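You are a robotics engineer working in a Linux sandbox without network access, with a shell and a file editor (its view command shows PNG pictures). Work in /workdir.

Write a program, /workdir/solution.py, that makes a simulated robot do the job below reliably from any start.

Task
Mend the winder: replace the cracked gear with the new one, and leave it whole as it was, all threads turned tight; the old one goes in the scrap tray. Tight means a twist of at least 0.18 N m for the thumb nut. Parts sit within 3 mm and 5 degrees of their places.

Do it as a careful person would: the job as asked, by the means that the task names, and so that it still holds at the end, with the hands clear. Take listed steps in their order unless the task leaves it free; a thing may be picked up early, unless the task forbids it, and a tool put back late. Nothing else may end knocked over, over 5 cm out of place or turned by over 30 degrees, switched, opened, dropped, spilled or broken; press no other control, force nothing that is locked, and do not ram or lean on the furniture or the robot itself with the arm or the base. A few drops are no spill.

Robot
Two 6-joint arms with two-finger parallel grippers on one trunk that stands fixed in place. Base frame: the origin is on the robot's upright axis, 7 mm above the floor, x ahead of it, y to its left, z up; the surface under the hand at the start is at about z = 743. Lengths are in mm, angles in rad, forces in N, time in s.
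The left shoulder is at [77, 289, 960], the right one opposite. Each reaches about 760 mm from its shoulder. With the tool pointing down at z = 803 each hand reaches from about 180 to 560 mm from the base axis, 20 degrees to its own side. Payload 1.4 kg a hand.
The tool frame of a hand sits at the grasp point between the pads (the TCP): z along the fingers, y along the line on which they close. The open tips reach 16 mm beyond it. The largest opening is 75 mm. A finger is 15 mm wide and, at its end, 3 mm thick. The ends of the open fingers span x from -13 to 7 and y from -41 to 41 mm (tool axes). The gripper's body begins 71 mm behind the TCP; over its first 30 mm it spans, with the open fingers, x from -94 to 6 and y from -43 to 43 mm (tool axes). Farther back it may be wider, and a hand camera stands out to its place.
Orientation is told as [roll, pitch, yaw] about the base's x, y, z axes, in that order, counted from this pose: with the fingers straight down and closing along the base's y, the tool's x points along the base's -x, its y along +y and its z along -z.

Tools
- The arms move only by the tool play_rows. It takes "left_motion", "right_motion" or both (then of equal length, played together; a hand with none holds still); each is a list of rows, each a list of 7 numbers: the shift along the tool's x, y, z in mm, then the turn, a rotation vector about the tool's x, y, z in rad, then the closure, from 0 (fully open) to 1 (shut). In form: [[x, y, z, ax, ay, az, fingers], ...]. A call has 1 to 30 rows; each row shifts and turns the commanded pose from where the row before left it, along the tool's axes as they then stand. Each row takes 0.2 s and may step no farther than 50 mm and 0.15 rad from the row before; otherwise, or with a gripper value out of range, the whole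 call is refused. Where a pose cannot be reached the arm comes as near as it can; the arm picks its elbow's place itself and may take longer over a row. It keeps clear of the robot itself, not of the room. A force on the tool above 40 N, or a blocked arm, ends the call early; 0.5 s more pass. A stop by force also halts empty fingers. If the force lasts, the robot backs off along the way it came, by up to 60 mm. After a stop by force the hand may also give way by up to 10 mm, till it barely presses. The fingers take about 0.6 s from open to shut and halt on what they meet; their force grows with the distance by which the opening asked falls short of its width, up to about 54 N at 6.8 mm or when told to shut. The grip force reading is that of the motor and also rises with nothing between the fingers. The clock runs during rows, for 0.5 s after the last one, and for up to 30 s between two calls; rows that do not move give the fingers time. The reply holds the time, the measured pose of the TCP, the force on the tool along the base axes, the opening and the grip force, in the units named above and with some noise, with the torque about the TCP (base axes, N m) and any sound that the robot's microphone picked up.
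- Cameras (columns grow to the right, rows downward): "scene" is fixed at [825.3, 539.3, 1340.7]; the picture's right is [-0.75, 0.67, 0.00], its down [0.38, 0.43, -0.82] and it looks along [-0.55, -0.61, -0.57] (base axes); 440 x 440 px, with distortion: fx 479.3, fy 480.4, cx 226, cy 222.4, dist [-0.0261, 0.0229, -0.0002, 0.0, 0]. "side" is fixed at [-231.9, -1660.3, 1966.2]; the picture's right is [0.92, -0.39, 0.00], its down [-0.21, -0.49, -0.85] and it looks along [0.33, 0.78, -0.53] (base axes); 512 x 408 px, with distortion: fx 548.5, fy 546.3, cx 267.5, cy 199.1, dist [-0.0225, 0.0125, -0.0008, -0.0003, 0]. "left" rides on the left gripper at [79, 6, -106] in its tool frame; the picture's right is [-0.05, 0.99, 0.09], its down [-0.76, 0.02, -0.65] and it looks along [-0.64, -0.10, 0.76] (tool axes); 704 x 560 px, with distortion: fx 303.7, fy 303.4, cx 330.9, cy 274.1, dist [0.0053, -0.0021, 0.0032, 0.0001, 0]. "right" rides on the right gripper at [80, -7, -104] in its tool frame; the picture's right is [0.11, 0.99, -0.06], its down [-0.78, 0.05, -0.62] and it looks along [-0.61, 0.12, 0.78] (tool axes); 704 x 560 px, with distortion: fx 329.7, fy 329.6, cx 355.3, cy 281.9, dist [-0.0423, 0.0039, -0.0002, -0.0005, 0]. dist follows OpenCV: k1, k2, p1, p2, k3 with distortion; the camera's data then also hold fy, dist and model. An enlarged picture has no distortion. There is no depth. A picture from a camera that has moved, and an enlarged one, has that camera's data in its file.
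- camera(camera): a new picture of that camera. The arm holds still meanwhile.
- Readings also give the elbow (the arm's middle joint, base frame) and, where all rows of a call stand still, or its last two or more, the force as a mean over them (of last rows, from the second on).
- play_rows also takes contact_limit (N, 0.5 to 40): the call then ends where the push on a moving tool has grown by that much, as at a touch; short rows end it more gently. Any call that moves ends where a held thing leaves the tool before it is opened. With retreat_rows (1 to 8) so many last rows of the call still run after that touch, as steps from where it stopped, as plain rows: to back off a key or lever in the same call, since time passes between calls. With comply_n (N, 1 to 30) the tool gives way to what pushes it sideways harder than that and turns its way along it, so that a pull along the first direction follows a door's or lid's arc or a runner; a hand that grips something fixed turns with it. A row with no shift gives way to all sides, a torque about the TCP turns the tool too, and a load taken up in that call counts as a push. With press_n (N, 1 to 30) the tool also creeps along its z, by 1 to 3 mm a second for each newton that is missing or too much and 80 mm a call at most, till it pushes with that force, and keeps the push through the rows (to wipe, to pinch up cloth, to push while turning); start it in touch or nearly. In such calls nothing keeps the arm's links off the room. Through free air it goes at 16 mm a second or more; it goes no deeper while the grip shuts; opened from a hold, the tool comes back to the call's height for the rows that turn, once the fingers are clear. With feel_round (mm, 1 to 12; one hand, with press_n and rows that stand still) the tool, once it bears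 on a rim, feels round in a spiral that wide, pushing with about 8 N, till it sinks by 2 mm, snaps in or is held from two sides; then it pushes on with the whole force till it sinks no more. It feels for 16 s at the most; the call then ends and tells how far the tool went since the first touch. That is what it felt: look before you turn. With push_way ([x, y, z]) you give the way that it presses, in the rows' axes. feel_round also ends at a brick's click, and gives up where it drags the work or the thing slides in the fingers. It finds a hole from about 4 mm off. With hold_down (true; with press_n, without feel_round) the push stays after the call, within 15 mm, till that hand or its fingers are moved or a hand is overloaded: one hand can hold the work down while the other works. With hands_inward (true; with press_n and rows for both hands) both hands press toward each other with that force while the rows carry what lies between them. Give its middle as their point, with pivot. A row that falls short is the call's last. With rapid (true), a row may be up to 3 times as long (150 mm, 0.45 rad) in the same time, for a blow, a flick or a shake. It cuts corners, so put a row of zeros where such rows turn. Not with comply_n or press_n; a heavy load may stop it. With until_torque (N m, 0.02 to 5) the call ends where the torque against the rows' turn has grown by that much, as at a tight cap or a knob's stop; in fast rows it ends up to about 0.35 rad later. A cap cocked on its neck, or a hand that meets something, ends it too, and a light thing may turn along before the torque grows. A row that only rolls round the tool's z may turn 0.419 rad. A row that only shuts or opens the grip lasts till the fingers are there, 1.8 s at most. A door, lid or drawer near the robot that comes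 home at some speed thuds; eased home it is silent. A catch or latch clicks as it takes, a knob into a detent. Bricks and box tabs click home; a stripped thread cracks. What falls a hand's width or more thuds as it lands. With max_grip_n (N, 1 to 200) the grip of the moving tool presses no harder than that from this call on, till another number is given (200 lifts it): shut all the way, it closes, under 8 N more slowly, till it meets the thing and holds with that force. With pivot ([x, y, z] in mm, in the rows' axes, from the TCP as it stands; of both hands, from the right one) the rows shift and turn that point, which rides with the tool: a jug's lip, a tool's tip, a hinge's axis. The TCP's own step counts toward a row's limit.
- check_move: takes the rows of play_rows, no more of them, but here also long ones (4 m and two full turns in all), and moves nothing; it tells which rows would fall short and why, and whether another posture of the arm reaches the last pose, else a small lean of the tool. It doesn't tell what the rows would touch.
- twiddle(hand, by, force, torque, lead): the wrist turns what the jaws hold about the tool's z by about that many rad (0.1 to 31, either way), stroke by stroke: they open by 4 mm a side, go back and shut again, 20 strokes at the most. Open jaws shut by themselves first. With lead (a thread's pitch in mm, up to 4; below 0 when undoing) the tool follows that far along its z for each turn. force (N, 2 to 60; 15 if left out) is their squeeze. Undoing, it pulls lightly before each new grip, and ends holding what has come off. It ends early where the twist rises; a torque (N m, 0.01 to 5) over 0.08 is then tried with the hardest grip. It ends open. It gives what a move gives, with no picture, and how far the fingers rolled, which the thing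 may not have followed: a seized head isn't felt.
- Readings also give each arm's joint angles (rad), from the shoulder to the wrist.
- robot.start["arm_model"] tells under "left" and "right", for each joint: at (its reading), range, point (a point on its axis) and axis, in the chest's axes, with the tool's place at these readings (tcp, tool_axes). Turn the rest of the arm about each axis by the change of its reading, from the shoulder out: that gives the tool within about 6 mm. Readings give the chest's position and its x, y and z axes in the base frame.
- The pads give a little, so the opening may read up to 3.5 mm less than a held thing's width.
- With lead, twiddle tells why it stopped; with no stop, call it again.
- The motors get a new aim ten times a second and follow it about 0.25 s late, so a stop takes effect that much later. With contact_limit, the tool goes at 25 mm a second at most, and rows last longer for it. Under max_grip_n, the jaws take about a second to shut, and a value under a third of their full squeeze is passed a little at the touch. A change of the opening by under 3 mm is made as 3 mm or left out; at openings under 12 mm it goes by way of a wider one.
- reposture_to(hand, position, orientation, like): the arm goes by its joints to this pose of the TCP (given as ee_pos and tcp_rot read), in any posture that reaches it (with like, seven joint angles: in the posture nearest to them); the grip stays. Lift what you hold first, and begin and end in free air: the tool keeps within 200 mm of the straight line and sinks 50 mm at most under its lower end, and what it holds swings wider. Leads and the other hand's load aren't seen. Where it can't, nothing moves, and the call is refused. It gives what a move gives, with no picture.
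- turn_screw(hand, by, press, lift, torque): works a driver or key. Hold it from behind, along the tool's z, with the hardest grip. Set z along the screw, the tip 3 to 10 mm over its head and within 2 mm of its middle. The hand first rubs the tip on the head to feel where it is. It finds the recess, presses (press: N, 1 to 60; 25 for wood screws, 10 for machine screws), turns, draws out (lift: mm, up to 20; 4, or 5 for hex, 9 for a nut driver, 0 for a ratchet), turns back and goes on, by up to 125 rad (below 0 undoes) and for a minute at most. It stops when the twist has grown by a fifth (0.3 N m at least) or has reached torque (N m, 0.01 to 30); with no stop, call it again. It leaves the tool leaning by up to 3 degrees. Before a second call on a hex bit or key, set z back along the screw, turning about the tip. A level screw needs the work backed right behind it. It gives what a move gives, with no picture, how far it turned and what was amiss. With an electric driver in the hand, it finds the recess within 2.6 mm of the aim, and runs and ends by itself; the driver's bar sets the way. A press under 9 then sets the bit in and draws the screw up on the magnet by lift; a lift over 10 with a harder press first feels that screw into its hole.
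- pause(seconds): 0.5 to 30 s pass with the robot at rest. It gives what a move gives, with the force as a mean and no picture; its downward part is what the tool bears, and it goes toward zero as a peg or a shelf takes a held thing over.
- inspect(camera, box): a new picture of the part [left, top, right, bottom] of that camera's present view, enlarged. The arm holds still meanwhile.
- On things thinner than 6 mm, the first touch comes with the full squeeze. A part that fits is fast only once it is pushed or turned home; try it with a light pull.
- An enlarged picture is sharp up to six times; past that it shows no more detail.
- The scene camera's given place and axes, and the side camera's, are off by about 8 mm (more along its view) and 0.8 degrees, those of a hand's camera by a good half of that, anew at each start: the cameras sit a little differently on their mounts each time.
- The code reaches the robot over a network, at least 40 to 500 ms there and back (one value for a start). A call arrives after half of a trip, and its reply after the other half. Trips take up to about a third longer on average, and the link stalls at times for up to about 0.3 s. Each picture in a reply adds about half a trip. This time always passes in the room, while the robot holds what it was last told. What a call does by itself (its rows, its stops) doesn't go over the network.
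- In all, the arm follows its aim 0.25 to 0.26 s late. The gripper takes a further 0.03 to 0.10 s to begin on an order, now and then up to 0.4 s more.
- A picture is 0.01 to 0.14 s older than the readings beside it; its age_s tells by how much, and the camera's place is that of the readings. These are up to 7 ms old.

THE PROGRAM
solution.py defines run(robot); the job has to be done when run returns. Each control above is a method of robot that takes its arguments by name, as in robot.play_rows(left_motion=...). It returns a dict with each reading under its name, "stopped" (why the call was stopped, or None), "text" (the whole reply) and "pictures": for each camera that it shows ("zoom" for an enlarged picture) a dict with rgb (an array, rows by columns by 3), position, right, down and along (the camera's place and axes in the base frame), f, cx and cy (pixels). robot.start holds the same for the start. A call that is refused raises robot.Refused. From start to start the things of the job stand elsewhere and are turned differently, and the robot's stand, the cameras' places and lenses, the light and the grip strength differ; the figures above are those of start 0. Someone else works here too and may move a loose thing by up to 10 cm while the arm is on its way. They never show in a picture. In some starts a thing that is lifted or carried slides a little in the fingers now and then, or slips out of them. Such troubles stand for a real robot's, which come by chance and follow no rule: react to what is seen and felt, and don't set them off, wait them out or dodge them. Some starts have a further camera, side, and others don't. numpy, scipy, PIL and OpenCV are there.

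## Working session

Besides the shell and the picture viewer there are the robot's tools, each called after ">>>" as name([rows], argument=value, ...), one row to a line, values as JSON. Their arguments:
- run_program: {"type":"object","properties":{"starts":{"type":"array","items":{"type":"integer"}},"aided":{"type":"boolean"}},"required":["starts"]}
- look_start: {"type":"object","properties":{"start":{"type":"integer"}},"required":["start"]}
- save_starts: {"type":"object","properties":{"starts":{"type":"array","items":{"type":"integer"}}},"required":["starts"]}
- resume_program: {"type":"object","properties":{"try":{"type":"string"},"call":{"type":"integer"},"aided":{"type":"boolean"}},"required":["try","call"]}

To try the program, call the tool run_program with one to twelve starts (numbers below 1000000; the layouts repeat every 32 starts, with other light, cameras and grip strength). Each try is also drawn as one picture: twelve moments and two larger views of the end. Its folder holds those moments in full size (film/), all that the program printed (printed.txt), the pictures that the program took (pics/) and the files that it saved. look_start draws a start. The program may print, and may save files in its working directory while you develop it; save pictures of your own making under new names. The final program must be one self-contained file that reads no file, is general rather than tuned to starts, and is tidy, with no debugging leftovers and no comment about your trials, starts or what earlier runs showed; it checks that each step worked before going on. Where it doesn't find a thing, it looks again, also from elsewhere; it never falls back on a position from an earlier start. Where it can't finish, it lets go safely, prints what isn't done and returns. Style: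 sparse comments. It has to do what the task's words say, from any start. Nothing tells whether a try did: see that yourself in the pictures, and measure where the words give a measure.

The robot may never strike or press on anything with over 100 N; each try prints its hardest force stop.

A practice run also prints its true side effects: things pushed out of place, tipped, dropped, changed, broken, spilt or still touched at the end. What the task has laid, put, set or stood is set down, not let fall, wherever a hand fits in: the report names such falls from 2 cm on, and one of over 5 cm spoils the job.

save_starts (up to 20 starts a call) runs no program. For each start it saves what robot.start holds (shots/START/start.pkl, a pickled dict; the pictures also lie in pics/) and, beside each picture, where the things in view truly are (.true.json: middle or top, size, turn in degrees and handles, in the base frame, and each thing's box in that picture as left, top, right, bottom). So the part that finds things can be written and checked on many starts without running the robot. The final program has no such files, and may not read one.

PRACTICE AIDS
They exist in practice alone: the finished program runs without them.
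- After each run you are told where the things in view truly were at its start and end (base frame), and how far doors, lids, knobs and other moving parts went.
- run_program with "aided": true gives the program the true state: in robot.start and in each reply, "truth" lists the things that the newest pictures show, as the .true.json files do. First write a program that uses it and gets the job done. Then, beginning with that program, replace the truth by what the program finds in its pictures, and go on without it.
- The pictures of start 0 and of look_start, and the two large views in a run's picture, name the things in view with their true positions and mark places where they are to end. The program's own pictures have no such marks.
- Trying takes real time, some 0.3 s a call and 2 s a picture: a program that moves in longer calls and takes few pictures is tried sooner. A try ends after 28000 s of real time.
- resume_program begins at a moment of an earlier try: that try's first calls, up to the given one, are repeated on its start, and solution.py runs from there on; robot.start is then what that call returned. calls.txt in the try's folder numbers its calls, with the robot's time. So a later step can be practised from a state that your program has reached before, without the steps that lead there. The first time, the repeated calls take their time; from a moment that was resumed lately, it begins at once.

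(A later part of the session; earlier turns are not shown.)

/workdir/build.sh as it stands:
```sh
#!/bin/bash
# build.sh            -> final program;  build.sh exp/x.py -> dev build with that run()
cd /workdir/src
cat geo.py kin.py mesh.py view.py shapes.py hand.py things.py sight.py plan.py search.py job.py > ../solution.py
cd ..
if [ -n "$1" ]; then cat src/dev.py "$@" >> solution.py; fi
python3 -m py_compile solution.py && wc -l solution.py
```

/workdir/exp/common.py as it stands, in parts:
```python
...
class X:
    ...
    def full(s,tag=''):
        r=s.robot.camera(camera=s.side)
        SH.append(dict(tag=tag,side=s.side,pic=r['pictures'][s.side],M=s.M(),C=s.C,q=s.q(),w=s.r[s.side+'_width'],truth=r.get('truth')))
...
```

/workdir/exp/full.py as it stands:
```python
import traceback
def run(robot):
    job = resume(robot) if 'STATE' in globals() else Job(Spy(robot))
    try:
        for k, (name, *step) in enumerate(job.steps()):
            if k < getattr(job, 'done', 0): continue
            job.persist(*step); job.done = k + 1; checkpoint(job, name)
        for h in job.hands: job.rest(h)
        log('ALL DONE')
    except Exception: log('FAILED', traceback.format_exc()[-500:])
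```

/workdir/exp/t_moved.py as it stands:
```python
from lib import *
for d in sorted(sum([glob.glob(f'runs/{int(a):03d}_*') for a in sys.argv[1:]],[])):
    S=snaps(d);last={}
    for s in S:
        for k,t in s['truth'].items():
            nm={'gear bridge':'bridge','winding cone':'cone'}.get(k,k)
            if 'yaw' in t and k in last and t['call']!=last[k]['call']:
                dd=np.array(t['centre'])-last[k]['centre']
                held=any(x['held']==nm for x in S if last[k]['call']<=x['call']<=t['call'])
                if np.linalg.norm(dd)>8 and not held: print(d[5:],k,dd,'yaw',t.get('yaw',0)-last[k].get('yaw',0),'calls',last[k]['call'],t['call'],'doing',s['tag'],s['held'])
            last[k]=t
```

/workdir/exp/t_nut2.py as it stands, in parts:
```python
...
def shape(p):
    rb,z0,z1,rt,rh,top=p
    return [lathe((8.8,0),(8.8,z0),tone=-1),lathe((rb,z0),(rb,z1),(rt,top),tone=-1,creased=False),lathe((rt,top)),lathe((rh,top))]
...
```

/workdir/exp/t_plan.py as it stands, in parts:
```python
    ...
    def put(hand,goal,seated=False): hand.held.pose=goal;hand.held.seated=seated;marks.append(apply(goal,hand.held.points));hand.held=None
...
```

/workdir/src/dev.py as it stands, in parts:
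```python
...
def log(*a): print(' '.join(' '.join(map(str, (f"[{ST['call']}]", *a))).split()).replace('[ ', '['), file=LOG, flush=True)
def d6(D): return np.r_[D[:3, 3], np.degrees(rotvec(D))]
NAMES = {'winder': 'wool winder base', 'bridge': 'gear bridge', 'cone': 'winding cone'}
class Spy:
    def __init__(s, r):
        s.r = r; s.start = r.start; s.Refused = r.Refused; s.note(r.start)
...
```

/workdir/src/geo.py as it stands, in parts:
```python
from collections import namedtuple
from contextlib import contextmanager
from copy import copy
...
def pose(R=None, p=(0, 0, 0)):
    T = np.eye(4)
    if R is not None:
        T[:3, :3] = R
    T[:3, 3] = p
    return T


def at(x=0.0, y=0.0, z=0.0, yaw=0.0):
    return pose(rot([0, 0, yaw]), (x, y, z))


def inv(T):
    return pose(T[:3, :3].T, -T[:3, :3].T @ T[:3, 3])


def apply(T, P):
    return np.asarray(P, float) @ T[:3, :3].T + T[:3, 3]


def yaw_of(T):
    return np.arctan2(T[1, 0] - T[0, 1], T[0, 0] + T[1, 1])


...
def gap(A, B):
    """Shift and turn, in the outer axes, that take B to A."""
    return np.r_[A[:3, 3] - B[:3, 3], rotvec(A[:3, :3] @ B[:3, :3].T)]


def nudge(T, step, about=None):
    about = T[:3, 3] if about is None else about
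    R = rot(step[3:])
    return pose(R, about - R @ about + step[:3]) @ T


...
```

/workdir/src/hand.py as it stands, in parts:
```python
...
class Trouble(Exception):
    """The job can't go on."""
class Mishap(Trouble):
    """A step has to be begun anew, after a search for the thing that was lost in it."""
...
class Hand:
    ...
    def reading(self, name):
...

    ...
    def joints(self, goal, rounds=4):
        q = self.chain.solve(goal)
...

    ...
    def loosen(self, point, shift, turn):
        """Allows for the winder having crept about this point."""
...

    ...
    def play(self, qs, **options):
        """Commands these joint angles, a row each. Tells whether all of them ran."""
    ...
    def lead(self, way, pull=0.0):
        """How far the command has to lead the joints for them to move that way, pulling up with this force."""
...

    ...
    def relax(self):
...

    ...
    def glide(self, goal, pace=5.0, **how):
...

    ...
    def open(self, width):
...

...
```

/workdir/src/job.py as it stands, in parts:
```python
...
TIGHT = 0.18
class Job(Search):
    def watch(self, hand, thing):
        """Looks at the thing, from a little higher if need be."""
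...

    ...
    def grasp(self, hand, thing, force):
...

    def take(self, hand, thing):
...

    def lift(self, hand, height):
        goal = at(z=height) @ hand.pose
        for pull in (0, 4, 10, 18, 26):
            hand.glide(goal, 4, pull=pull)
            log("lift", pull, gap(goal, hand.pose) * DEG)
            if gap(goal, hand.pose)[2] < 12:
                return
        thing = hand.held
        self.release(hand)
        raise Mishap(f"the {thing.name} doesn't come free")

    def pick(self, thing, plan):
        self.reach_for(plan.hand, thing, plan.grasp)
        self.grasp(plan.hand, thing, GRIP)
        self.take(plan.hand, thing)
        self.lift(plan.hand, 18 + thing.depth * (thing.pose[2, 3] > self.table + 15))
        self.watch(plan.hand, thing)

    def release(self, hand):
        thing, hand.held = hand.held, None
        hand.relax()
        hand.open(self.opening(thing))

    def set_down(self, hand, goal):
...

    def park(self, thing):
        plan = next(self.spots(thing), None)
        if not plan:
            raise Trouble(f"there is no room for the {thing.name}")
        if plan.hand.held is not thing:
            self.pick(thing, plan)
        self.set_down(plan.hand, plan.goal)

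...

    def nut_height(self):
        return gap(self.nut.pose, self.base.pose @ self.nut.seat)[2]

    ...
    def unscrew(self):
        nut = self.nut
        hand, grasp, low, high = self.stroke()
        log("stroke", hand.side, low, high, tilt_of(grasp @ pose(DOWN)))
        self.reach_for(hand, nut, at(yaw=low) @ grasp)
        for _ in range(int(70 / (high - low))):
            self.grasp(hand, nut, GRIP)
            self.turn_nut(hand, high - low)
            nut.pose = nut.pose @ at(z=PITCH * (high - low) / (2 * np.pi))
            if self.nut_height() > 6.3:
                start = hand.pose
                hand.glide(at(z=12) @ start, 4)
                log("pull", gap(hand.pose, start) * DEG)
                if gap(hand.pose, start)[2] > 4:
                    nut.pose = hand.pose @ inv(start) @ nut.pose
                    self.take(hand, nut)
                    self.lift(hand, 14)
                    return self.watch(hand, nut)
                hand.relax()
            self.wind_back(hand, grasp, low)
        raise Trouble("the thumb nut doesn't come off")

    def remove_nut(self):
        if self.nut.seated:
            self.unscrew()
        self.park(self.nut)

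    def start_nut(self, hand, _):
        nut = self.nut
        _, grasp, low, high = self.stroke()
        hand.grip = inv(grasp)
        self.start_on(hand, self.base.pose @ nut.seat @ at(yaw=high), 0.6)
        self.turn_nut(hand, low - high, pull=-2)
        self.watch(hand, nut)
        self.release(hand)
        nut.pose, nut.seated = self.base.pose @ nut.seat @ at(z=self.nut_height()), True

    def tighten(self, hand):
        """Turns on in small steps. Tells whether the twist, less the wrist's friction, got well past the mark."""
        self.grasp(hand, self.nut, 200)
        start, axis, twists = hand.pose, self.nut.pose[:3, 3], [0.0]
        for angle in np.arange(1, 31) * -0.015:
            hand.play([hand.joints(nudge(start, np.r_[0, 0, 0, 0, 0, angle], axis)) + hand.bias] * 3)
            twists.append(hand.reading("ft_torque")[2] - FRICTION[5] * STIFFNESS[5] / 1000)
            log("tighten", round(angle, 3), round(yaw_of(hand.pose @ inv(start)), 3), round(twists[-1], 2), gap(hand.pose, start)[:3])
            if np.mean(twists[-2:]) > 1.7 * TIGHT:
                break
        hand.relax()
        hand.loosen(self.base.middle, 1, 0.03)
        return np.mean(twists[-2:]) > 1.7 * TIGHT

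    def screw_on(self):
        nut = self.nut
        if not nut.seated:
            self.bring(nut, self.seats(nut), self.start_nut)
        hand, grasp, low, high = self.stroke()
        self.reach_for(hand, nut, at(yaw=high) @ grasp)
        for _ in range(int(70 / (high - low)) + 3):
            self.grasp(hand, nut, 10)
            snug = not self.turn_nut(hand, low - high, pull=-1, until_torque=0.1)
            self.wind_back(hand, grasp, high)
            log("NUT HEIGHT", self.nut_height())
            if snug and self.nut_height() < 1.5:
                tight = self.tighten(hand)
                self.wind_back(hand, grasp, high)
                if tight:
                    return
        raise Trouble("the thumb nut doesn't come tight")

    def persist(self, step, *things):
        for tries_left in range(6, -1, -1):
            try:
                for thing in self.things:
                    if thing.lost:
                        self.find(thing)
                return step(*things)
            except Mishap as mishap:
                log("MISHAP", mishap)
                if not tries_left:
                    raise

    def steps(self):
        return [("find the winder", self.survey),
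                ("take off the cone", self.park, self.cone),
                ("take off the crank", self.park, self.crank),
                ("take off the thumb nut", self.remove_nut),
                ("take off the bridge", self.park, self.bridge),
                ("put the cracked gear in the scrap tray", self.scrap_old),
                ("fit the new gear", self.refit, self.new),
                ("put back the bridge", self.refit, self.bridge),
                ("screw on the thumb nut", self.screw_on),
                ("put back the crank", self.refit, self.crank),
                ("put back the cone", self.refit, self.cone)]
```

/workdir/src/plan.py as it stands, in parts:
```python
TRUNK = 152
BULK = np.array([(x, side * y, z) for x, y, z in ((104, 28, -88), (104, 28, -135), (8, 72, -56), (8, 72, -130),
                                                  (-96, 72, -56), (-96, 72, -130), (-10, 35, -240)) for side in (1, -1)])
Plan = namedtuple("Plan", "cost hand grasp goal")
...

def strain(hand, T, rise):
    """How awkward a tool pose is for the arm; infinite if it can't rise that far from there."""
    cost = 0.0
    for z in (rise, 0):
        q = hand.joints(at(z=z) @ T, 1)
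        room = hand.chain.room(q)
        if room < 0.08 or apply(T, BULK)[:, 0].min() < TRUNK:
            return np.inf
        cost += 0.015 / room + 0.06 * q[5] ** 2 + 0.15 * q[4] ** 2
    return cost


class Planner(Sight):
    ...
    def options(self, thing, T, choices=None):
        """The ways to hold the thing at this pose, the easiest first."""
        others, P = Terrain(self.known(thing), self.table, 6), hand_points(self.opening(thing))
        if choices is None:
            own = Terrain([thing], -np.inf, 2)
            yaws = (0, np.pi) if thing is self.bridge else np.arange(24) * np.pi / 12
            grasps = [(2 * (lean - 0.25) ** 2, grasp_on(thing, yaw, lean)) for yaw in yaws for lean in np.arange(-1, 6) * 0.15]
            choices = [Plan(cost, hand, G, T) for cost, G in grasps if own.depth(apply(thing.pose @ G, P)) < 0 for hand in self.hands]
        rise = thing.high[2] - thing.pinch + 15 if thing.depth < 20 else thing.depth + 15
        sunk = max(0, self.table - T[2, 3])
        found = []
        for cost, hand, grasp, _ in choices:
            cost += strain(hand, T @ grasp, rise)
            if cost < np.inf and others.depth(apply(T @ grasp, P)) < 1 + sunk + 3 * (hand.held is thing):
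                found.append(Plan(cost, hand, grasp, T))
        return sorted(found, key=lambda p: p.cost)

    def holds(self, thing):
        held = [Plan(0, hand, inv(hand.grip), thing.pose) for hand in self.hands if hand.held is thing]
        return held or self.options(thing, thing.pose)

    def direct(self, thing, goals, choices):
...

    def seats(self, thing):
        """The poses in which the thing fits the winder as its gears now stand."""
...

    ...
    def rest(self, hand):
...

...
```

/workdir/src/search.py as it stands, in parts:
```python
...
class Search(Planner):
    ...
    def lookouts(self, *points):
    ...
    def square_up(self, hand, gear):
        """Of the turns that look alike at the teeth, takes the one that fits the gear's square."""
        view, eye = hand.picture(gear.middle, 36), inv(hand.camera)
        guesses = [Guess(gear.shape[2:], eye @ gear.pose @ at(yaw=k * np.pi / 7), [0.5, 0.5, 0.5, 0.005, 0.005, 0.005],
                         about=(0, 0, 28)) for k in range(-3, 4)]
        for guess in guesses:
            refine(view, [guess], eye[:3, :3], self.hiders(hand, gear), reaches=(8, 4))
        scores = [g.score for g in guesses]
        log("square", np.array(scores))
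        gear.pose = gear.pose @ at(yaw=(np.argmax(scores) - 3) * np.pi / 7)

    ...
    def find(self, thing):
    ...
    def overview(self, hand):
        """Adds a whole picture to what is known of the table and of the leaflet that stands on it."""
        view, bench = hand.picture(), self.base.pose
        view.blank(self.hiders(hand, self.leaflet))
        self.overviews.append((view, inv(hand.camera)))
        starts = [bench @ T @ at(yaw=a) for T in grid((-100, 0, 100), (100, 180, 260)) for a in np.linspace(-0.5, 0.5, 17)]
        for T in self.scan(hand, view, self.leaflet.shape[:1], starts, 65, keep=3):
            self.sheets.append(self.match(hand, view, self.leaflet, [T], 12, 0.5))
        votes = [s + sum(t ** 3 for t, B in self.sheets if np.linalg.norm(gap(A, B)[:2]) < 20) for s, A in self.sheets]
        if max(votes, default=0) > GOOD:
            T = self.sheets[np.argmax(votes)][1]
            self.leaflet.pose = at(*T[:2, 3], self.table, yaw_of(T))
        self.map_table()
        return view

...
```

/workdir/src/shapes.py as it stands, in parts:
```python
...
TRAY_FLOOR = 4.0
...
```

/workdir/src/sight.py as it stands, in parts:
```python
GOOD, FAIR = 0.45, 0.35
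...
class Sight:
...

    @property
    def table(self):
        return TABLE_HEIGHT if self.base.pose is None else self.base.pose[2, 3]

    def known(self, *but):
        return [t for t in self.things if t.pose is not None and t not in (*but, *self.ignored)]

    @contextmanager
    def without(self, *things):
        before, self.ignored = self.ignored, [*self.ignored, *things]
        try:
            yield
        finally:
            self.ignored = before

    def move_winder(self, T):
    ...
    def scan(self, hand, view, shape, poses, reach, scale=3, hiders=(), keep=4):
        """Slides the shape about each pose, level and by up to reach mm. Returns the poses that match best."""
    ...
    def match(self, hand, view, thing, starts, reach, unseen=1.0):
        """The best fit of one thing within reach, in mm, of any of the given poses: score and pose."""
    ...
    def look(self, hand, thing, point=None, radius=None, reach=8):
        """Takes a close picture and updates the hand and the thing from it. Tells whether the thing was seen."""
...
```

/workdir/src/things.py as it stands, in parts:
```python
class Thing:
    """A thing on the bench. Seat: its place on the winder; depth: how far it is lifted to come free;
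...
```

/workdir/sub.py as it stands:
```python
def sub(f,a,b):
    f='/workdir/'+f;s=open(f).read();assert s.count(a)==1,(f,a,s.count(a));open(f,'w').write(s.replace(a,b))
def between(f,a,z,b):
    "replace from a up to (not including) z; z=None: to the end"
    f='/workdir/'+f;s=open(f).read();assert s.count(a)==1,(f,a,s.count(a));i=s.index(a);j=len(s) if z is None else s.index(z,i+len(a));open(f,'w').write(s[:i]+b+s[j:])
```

```bash
cd /workdir; rm exp/t_moved.py
cat > /tmp/e.py <<'E'
from sub import *
f='src/job.py'
sub(f,'''        self.lift(plan.hand, 18 + thing.depth * (thing.pose[2, 3] > self.table + 15))
        self.watch(plan.hand, thing)
''','''        self.lift(plan.hand, 18 + thing.depth * (thing.pose[2, 3] > self.table + 15))
        self.watch(plan.hand, thing)
        if thing is self.new:
            self.square_up(plan.hand, thing)
            self.take(plan.hand, thing)
''')
between(f,'    def park(self, thing):','    def nut_height','''    def move(self, thing, plan):
        if plan.hand.held is not thing:
            self.pick(thing, plan)
        self.set_down(plan.hand, plan.goal)

    def park(self, thing):
        plan = next(self.spots(thing), None)
        if not plan:
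            raise Trouble(f"there is no room for the {thing.name}")
        self.move(thing, plan)

    def make_room(self, thing, goals):
        """Stands elsewhere the part that is most in the way of this one."""
        def ways(other):
            with self.without(other):
                holds = self.options(thing, thing.pose)
                return bool(self.direct(thing, goals, holds)), len(holds)

        if self.holder(thing):
            return self.park(thing)
        other = max([thing, *filter(self.stands, self.parts)], key=ways)
        if other is thing:
            raise Trouble(f"no hand can bring the {thing.name} to its place")
        self.park(other)

    def bring(self, thing, goals, put):
        """Takes the thing to one of the goals, by way of the table if no one grasp serves."""
        for _ in range(7):
            plan = self.direct(thing, goals, self.holds(thing))
            if plan and plan.hand.held is thing:
                return put(plan.hand, plan.goal)
            if plan:
                self.pick(thing, plan)
                continue
            spots = self.spots(thing, (thing.pose[:3, 3] + goals[0][:3, 3]) / 2)
            stop = next((p for p in spots if self.direct(thing, goals, self.options(thing, p.goal))), None)
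            if stop:
                self.move(thing, stop)
            else:
                self.make_room(thing, goals)
        raise Trouble(f"the {thing.name} doesn't get within reach of its place")

    def take_off(self, thing):
        if thing is self.nut and thing.seated:
            self.unscrew()
        if not self.stands(thing):
            self.park(thing)

    def scrapped(self):
        return not self.holder(self.old) and np.all(np.abs(apply(inv(self.tray.pose), self.old.middle)) < (55, 40, 30))

    def scrap_old(self):
        if not self.scrapped():
            self.bring(self.old, [self.tray.pose @ at(z=TRAY_FLOOR, yaw=k * np.pi / 4) for k in range(8)], self.scrap)
        if not self.scrapped():
            raise Mishap("the cracked gear isn't in the tray")

    def refit(self, thing):
        self.bring(thing, self.seats(thing), self.fit)

''')
between(f,'    def remove_nut(self):','    def start_nut','')
between(f,'    def tighten(self, hand):','    def screw_on','''    def twist(self, hand, steps, press=0.0, limit=np.inf):
        """Turns the hand on round the stud in small steps, up to a limit of the twist. Returns the twist."""
        start, axis, twists = hand.pose, self.nut.pose[:3, 3], [0.0]
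        while len(twists) <= steps and np.mean(twists[-2:]) < limit:
            goal = nudge(start, np.r_[0, 0, 0, 0, 0, -0.015 * len(twists)], axis)
            hand.play([hand.joints(goal) + hand.lead(0, -press)] * 3)
            twists.append(hand.reading("ft_torque")[2])
        log("TWIST", np.array(twists), round(yaw_of(hand.pose @ inv(start)), 3), gap(hand.pose, start)[:3], hand.reading("ft_force"))
        return np.mean(twists[-2:])

    def tighten(self, hand):
        """Tells whether the twist, less that of the empty hand, got well past the mark. The press keeps the winder still."""
        idle = max(self.twist(hand, 6), 0.05)
        self.grasp(hand, self.nut, 200)
        twist = self.twist(hand, 28, 10, idle + 1.7 * TIGHT) - idle
        hand.relax()
        hand.loosen(self.nut.middle, 1, 0.03)
        return twist > 1.3 * TIGHT

''')
between(f,'    def persist(self, step','                ("put the cracked gear','''    def check_all(self):
        for things in ([self.tray, self.old], [self.nut, self.bridge, self.crank, self.cone]):
            for hand in islice(self.lookouts(things[1].middle), 4):
                things = [t for t in things if not self.look(hand, t)]
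                if not things:
                    break
            else:
                raise Trouble(f"the {things[0].name} isn't seen in its place")

    def clear_hands(self):
        for hand in self.hands:
            if hand.held:
                self.park(hand.held)
            elif hand.closure == 1:
                hand.relax()
                hand.open(hand.reading("width") + 20)
        for hand in self.hands:
            self.rest(hand)

    def let_go(self):
        """Lowers what a hand still holds until it rests on something, and opens."""
        for hand in self.hands:
            if hand.held:
                hand.glide(at(z=self.table - 5 - hand.held.pose[2, 3]) @ hand.pose, contact_limit=12)
                self.release(hand)
                hand.glide(at(z=90) @ hand.pose)

    def persist(self, step, *things):
        for tries_left in range(6, -1, -1):
            try:
                for thing in self.things:
                    if thing.lost:
                        self.find(thing)
                return step(*things)
            except (Mishap, self.robot.Refused) as mishap:
                log("MISHAP", mishap)
                if not tries_left:
                    raise Trouble(mishap) from mishap

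    def steps(self):
        return [("find the winder", self.survey),
                ("take off the cone", self.take_off, self.cone),
                ("take off the crank", self.take_off, self.crank),
                ("take off the thumb nut", self.take_off, self.nut),
                ("take off the bridge", self.take_off, self.bridge),
''')
sub(f,'''self.refit, self.cone)]''','''self.refit, self.cone),
                ("check the work", self.check_all),
                ("take the hands clear", self.clear_hands)]


def run(robot):
    job = Job(robot)
    steps = job.steps()
    for k, (_, *step) in enumerate(steps):
        try:
            job.persist(*step)
        except Trouble as trouble:
            print(f"Stopped because {trouble}. Not done: {', '.join(name for name, *_ in steps[k:-1])}.")
            for way_out in (job.clear_hands, job.let_go):
                with suppress(Trouble, robot.Refused):
                    way_out()
            return
    print("The winder is mended and the cracked gear lies in the scrap tray.")''')
sub('src/geo.py','from contextlib import contextmanager','from contextlib import contextmanager, suppress')
sub('src/sight.py','''    @contextmanager''','''    def holder(self, thing):
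        return next((hand for hand in self.hands if hand.held is thing), None)

    def stands(self, thing):
        return not (thing.seated or self.holder(thing)) and thing.pose[2, 3] < self.table + 10

    @contextmanager''')
f='src/plan.py'
sub(f,'def strain(hand, T, rise):','def strain(hand, T, rise, least=0.08):')
sub(f,'if room < 0.08 or apply(T, BULK)[:, 0].min() < TRUNK:','if room < least or apply(T, BULK)[:, 0].min() < TRUNK + 100 * (least - 0.08):')
sub(f,'''            cost += strain(hand, T @ grasp, rise)
''','''            cost += strain(hand, T @ grasp, rise, 0.04 if hand.held is thing else 0.08)
''')
sub(f,'''        held = [Plan(0, hand, inv(hand.grip), thing.pose) for hand in self.hands if hand.held is thing]
        return held or self.options(thing, thing.pose)''','''        hand = self.holder(thing)
        return [Plan(0, hand, inv(hand.grip), thing.pose)] if hand else self.options(thing, thing.pose)''')
f='src/search.py'
sub(f,'''        gear.pose = gear.pose @ at(yaw=(np.argmax(scores) - 3) * np.pi / 7)''','''        if max(scores) > GOOD:
            gear.pose = gear.pose @ at(yaw=(np.argmax(scores) - 3) * np.pi / 7)''')
sub('exp/full.py','''        for h in job.hands: job.rest(h)
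''','')
E
./py /tmp/e.py && ./py exp/t_plan.py x 1 3 4 5 7 10 12 13 14 15 2>&1 | cut -c1-260 | head -40
```

```text
Traceback (most recent call last):
  File "/workdir/exp/t_plan.py", line 16, in <module>
    marks+=[apply(t.pose,t.points) for t in(B.new,B.tray,B.leaflet,B.base)]
            ~~~~~^^^^^^^^^^^^^^^^^
  File "/workdir/src/geo.py", line 41, in apply
    return np.asarray(P, float) @ T[:3, :3].T + T[:3, 3]
                                  ~^^^^^^^^
TypeError: 'NoneType' object is not subscriptable
```

```bash
cd /workdir; cat exp/t_plan.py; ls runs | tr '\n' ' '
```

```text
# offline: survey from run 15's pictures, then plan the whole job on true poses
from lib import *
ims=[]
for st in map(int,sys.argv[2:]):
    d=rundir(15,st);B=bench(st);T=truth(st);Wt=wframe(T);t0=time.time()
    for s in snaps(d):
        if s['tag']!='wide':continue
        L=B.leaflet.pose;h=restore(B,s);B.leaflet.pose=L;h.picture=lambda:View(loadpic(d,s['call']));B.overview(h)
    for th in(B.new,B.tray):
        t=T[th.name];th.pose=B.base.pose@inv(Wt)@at(*t['centre'][:2],t['foot_top_z'][0],np.radians(t['yaw']))
    out=[f'{st} t{time.time()-t0:.0f}'];marks=[]
    def desc(p): return f"{p.hand.side[0]}{np.degrees(tilt_of(p.grasp@pose(DOWN))):.0f}/{p.cost:.1f}"
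    def pick(thing,plan): out.append(thing.name[:6]+' '+desc(plan));plan.hand.held=thing;plan.hand.grip=inv(plan.grasp)
    def put(hand,goal,seated=False): hand.held.pose=goal;hand.held.seated=seated;marks.append(apply(goal,hand.held.points));hand.held=None
    B.pick=pick;B.set_down=B.scrap=put;B.fit=B.start_nut=lambda h,g:put(h,g,True)
    marks+=[apply(t.pose,t.points) for t in(B.new,B.tray,B.leaflet,B.base)]
    try:
        B.park(B.cone);B.park(B.crank);h,g,lo,hi=B.stroke();out.append(f'stroke {h.side[0]}{np.degrees(tilt_of(g@pose(DOWN))):.0f} {lo:.1f} {hi:.1f}')
        B.park(B.nut);B.park(B.bridge);B.scrap_old();B.refit(B.new);B.refit(B.bridge);B.refit(B.nut);B.refit(B.crank);B.refit(B.cone)
    except Trouble as e: out.append('!!!'+str(e))
    print(' | '.join(out),f't{time.time()-t0:.0f}',flush=True)
    im=np.dstack([B.bare*120+B.top*60]*3).astype(np.uint8)
    for k,P in enumerate(marks):
        u,v=Terrain.cells(P).T;im[v,u]=[(0,0,255),(0,255,0),(255,0,0),(0,255,255),(255,0,255),(255,255,0)][k%6]
    cv2.imwrite(f'/tmp/p{st:02d}.png',im.transpose(1,0,2)[380:80:-1,700:150:-1])
002_start0 003_start0 004_start0 005_start0 005_start14 006_start0 006_start14 007_start0 008_start0 009_start0 010_start0 011_start0 012_start0 013_start0 014_start0 015_start1 015_start10 015_start12 015_start13 015_start14 015_start15 015_start3 015_start4 015_start5 015_start7 016_start0 016_start14 016_start3 016_start7 017_start0 017_start12 017_start14 017_start3 017_start5 017_start7 018_start0 019_start1 019_start10 019_start11 019_start12 019_start13 019_start15 019_start2 019_start4 019_start5 019_start6 019_start8 019_start9 020_start0 020_start14 020_start2 
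```

```bash
cd /workdir; cat > /tmp/e.py <<'E'
from sub import *
f='src/search.py'
sub(f,'''        for T in self.scan(hand, view, self.leaflet.shape[:1], starts, 65, keep=3):
            self.sheets.append(self.match(hand, view, self.leaflet, [T], 12, 0.5))''','''        card = Thing("card", self.leaflet.shape[:1])
        for T in self.scan(hand, view, card.shape, starts, 65, keep=3):
            self.sheets.append(self.match(hand, view, card, [T], 12, 0.5))''')
sub('exp/t_plan.py','plan.hand.held=thing;','plan.hand.held=thing;thing.seated=False;')
E
./py /tmp/e.py; nproc; for s in "1 3" "4 5" "7 10" "12 13" "14 15"; do OMP_NUM_THREADS=1 ./py exp/t_plan.py x $s 2>&1 | cut -c1-300 | tail -4 & done; wait
```

```text
2
1 t6 | cone r17/0.8 | crank r9/0.8 | stroke r0 -1.6 1.6 | thumb  r9/0.7 | bridge r17/1.5 | cracke r17/0.1 | new ge r17/0.2 | bridge r17/0.4 | thumb  r17/0.1 | crank r9/0.1 | cone r17/0.1 t41
3 t6 | cone r26/1.3 | crank r17/1.3 | stroke l11 -1.6 1.6 | thumb  l26/0.9 | bridge l34/1.7 | cracke l43/0.6 | new ge r26/0.2 | bridge l34/0.5 | thumb  l26/0.2 | crank r17/0.2 | cone r26/0.2 t37
4 t8 | cone r17/1.0 | crank r26/1.2 | stroke l0 -1.6 1.6 | thumb  l9/0.9 | bridge r17/1.8 | cracke r17/0.2 | new ge r43/0.7 | bridge r17/0.6 | thumb  l9/0.1 | crank r26/0.2 | cone r17/0.1 t44
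5 t7 | cone r17/0.7 | crank l26/0.7 | stroke l29 -1.4 1.4 | thumb  l17/0.6 | bridge r17/1.2 | cracke l26/0.2 | new ge r17/0.2 | bridge r17/0.3 | thumb  l17/0.1 | crank l26/0.2 | cone r17/0.1 t38
14 t8 | cone r17/1.1 | crank r17/0.9 | stroke l6 -1.6 1.6 | thumb  l17/0.8 | bridge r17/1.2 | cracke l26/0.2 | new ge r17/0.1 | bridge r9/0.2 | thumb  l17/0.1 | crank r17/0.1 | cone r17/0.1 t48
15 t7 | cone r26/1.0 | crank r17/1.0 | stroke l0 -1.6 1.6 | thumb  l17/0.5 | bridge r17/1.2 | cracke l34/0.3 | new ge r17/0.1 | bridge r17/0.3 | thumb  l17/0.1 | crank r17/0.1 | cone r17/0.1 t40
12 t7 | cone r17/2.2 | crank r17/1.3 | stroke l0 -1.6 1.6 | thumb  l17/1.1 | bridge r17/1.9 | cracke r17/0.1 | new ge r34/0.5 | bridge r17/0.6 | thumb  l9/0.1 | crank r17/0.2 | cone r17/0.1 t46
13 t6 | cone r17/1.3 | crank r17/1.2 | stroke l0 -1.6 1.6 | thumb  l17/0.9 | bridge r9/1.4 | cracke r17/0.1 | new ge r17/0.1 | bridge r9/0.4 | thumb  l17/0.1 | crank r9/0.2 | cone r26/0.2 t41
7 t9 | cone r17/1.0 | crank r9/1.0 | stroke l0 -1.6 1.6 | thumb  r9/0.8 | bridge r17/1.4 | cracke r17/0.1 | new ge r26/0.3 | bridge r17/0.4 | thumb  r9/0.1 | crank r9/0.2 | cone r17/0.1 t47
10 t7 | cone r17/0.9 | crank r17/1.1 | stroke l0 -1.6 1.6 | thumb  l17/0.7 | bridge r9/1.3 | cracke r17/0.1 | new ge r17/0.1 | bridge r9/0.4 | thumb  l17/0.1 | crank r17/0.2 | cone r17/0.1 t41
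```

```bash
cd /workdir; cat > /tmp/e.py <<'E'
from sub import *
f='src/job.py'
sub(f,'''        thing = hand.held
        self.release(hand)
        raise Mishap(f"the {thing.name} doesn't come free")''','''        thing = hand.held
        hand.glide(at(z=-height) @ goal, 4)
        self.release(hand)
        raise Mishap(f"the {thing.name} doesn't come free")''')
sub(f,'''                    self.lift(hand, 14)
''','''                    hand.glide(at(z=14) @ hand.pose, 4)
''')
E
./py /tmp/e.py; ./build.sh exp/full.py
```

```text
1739 solution.py
```

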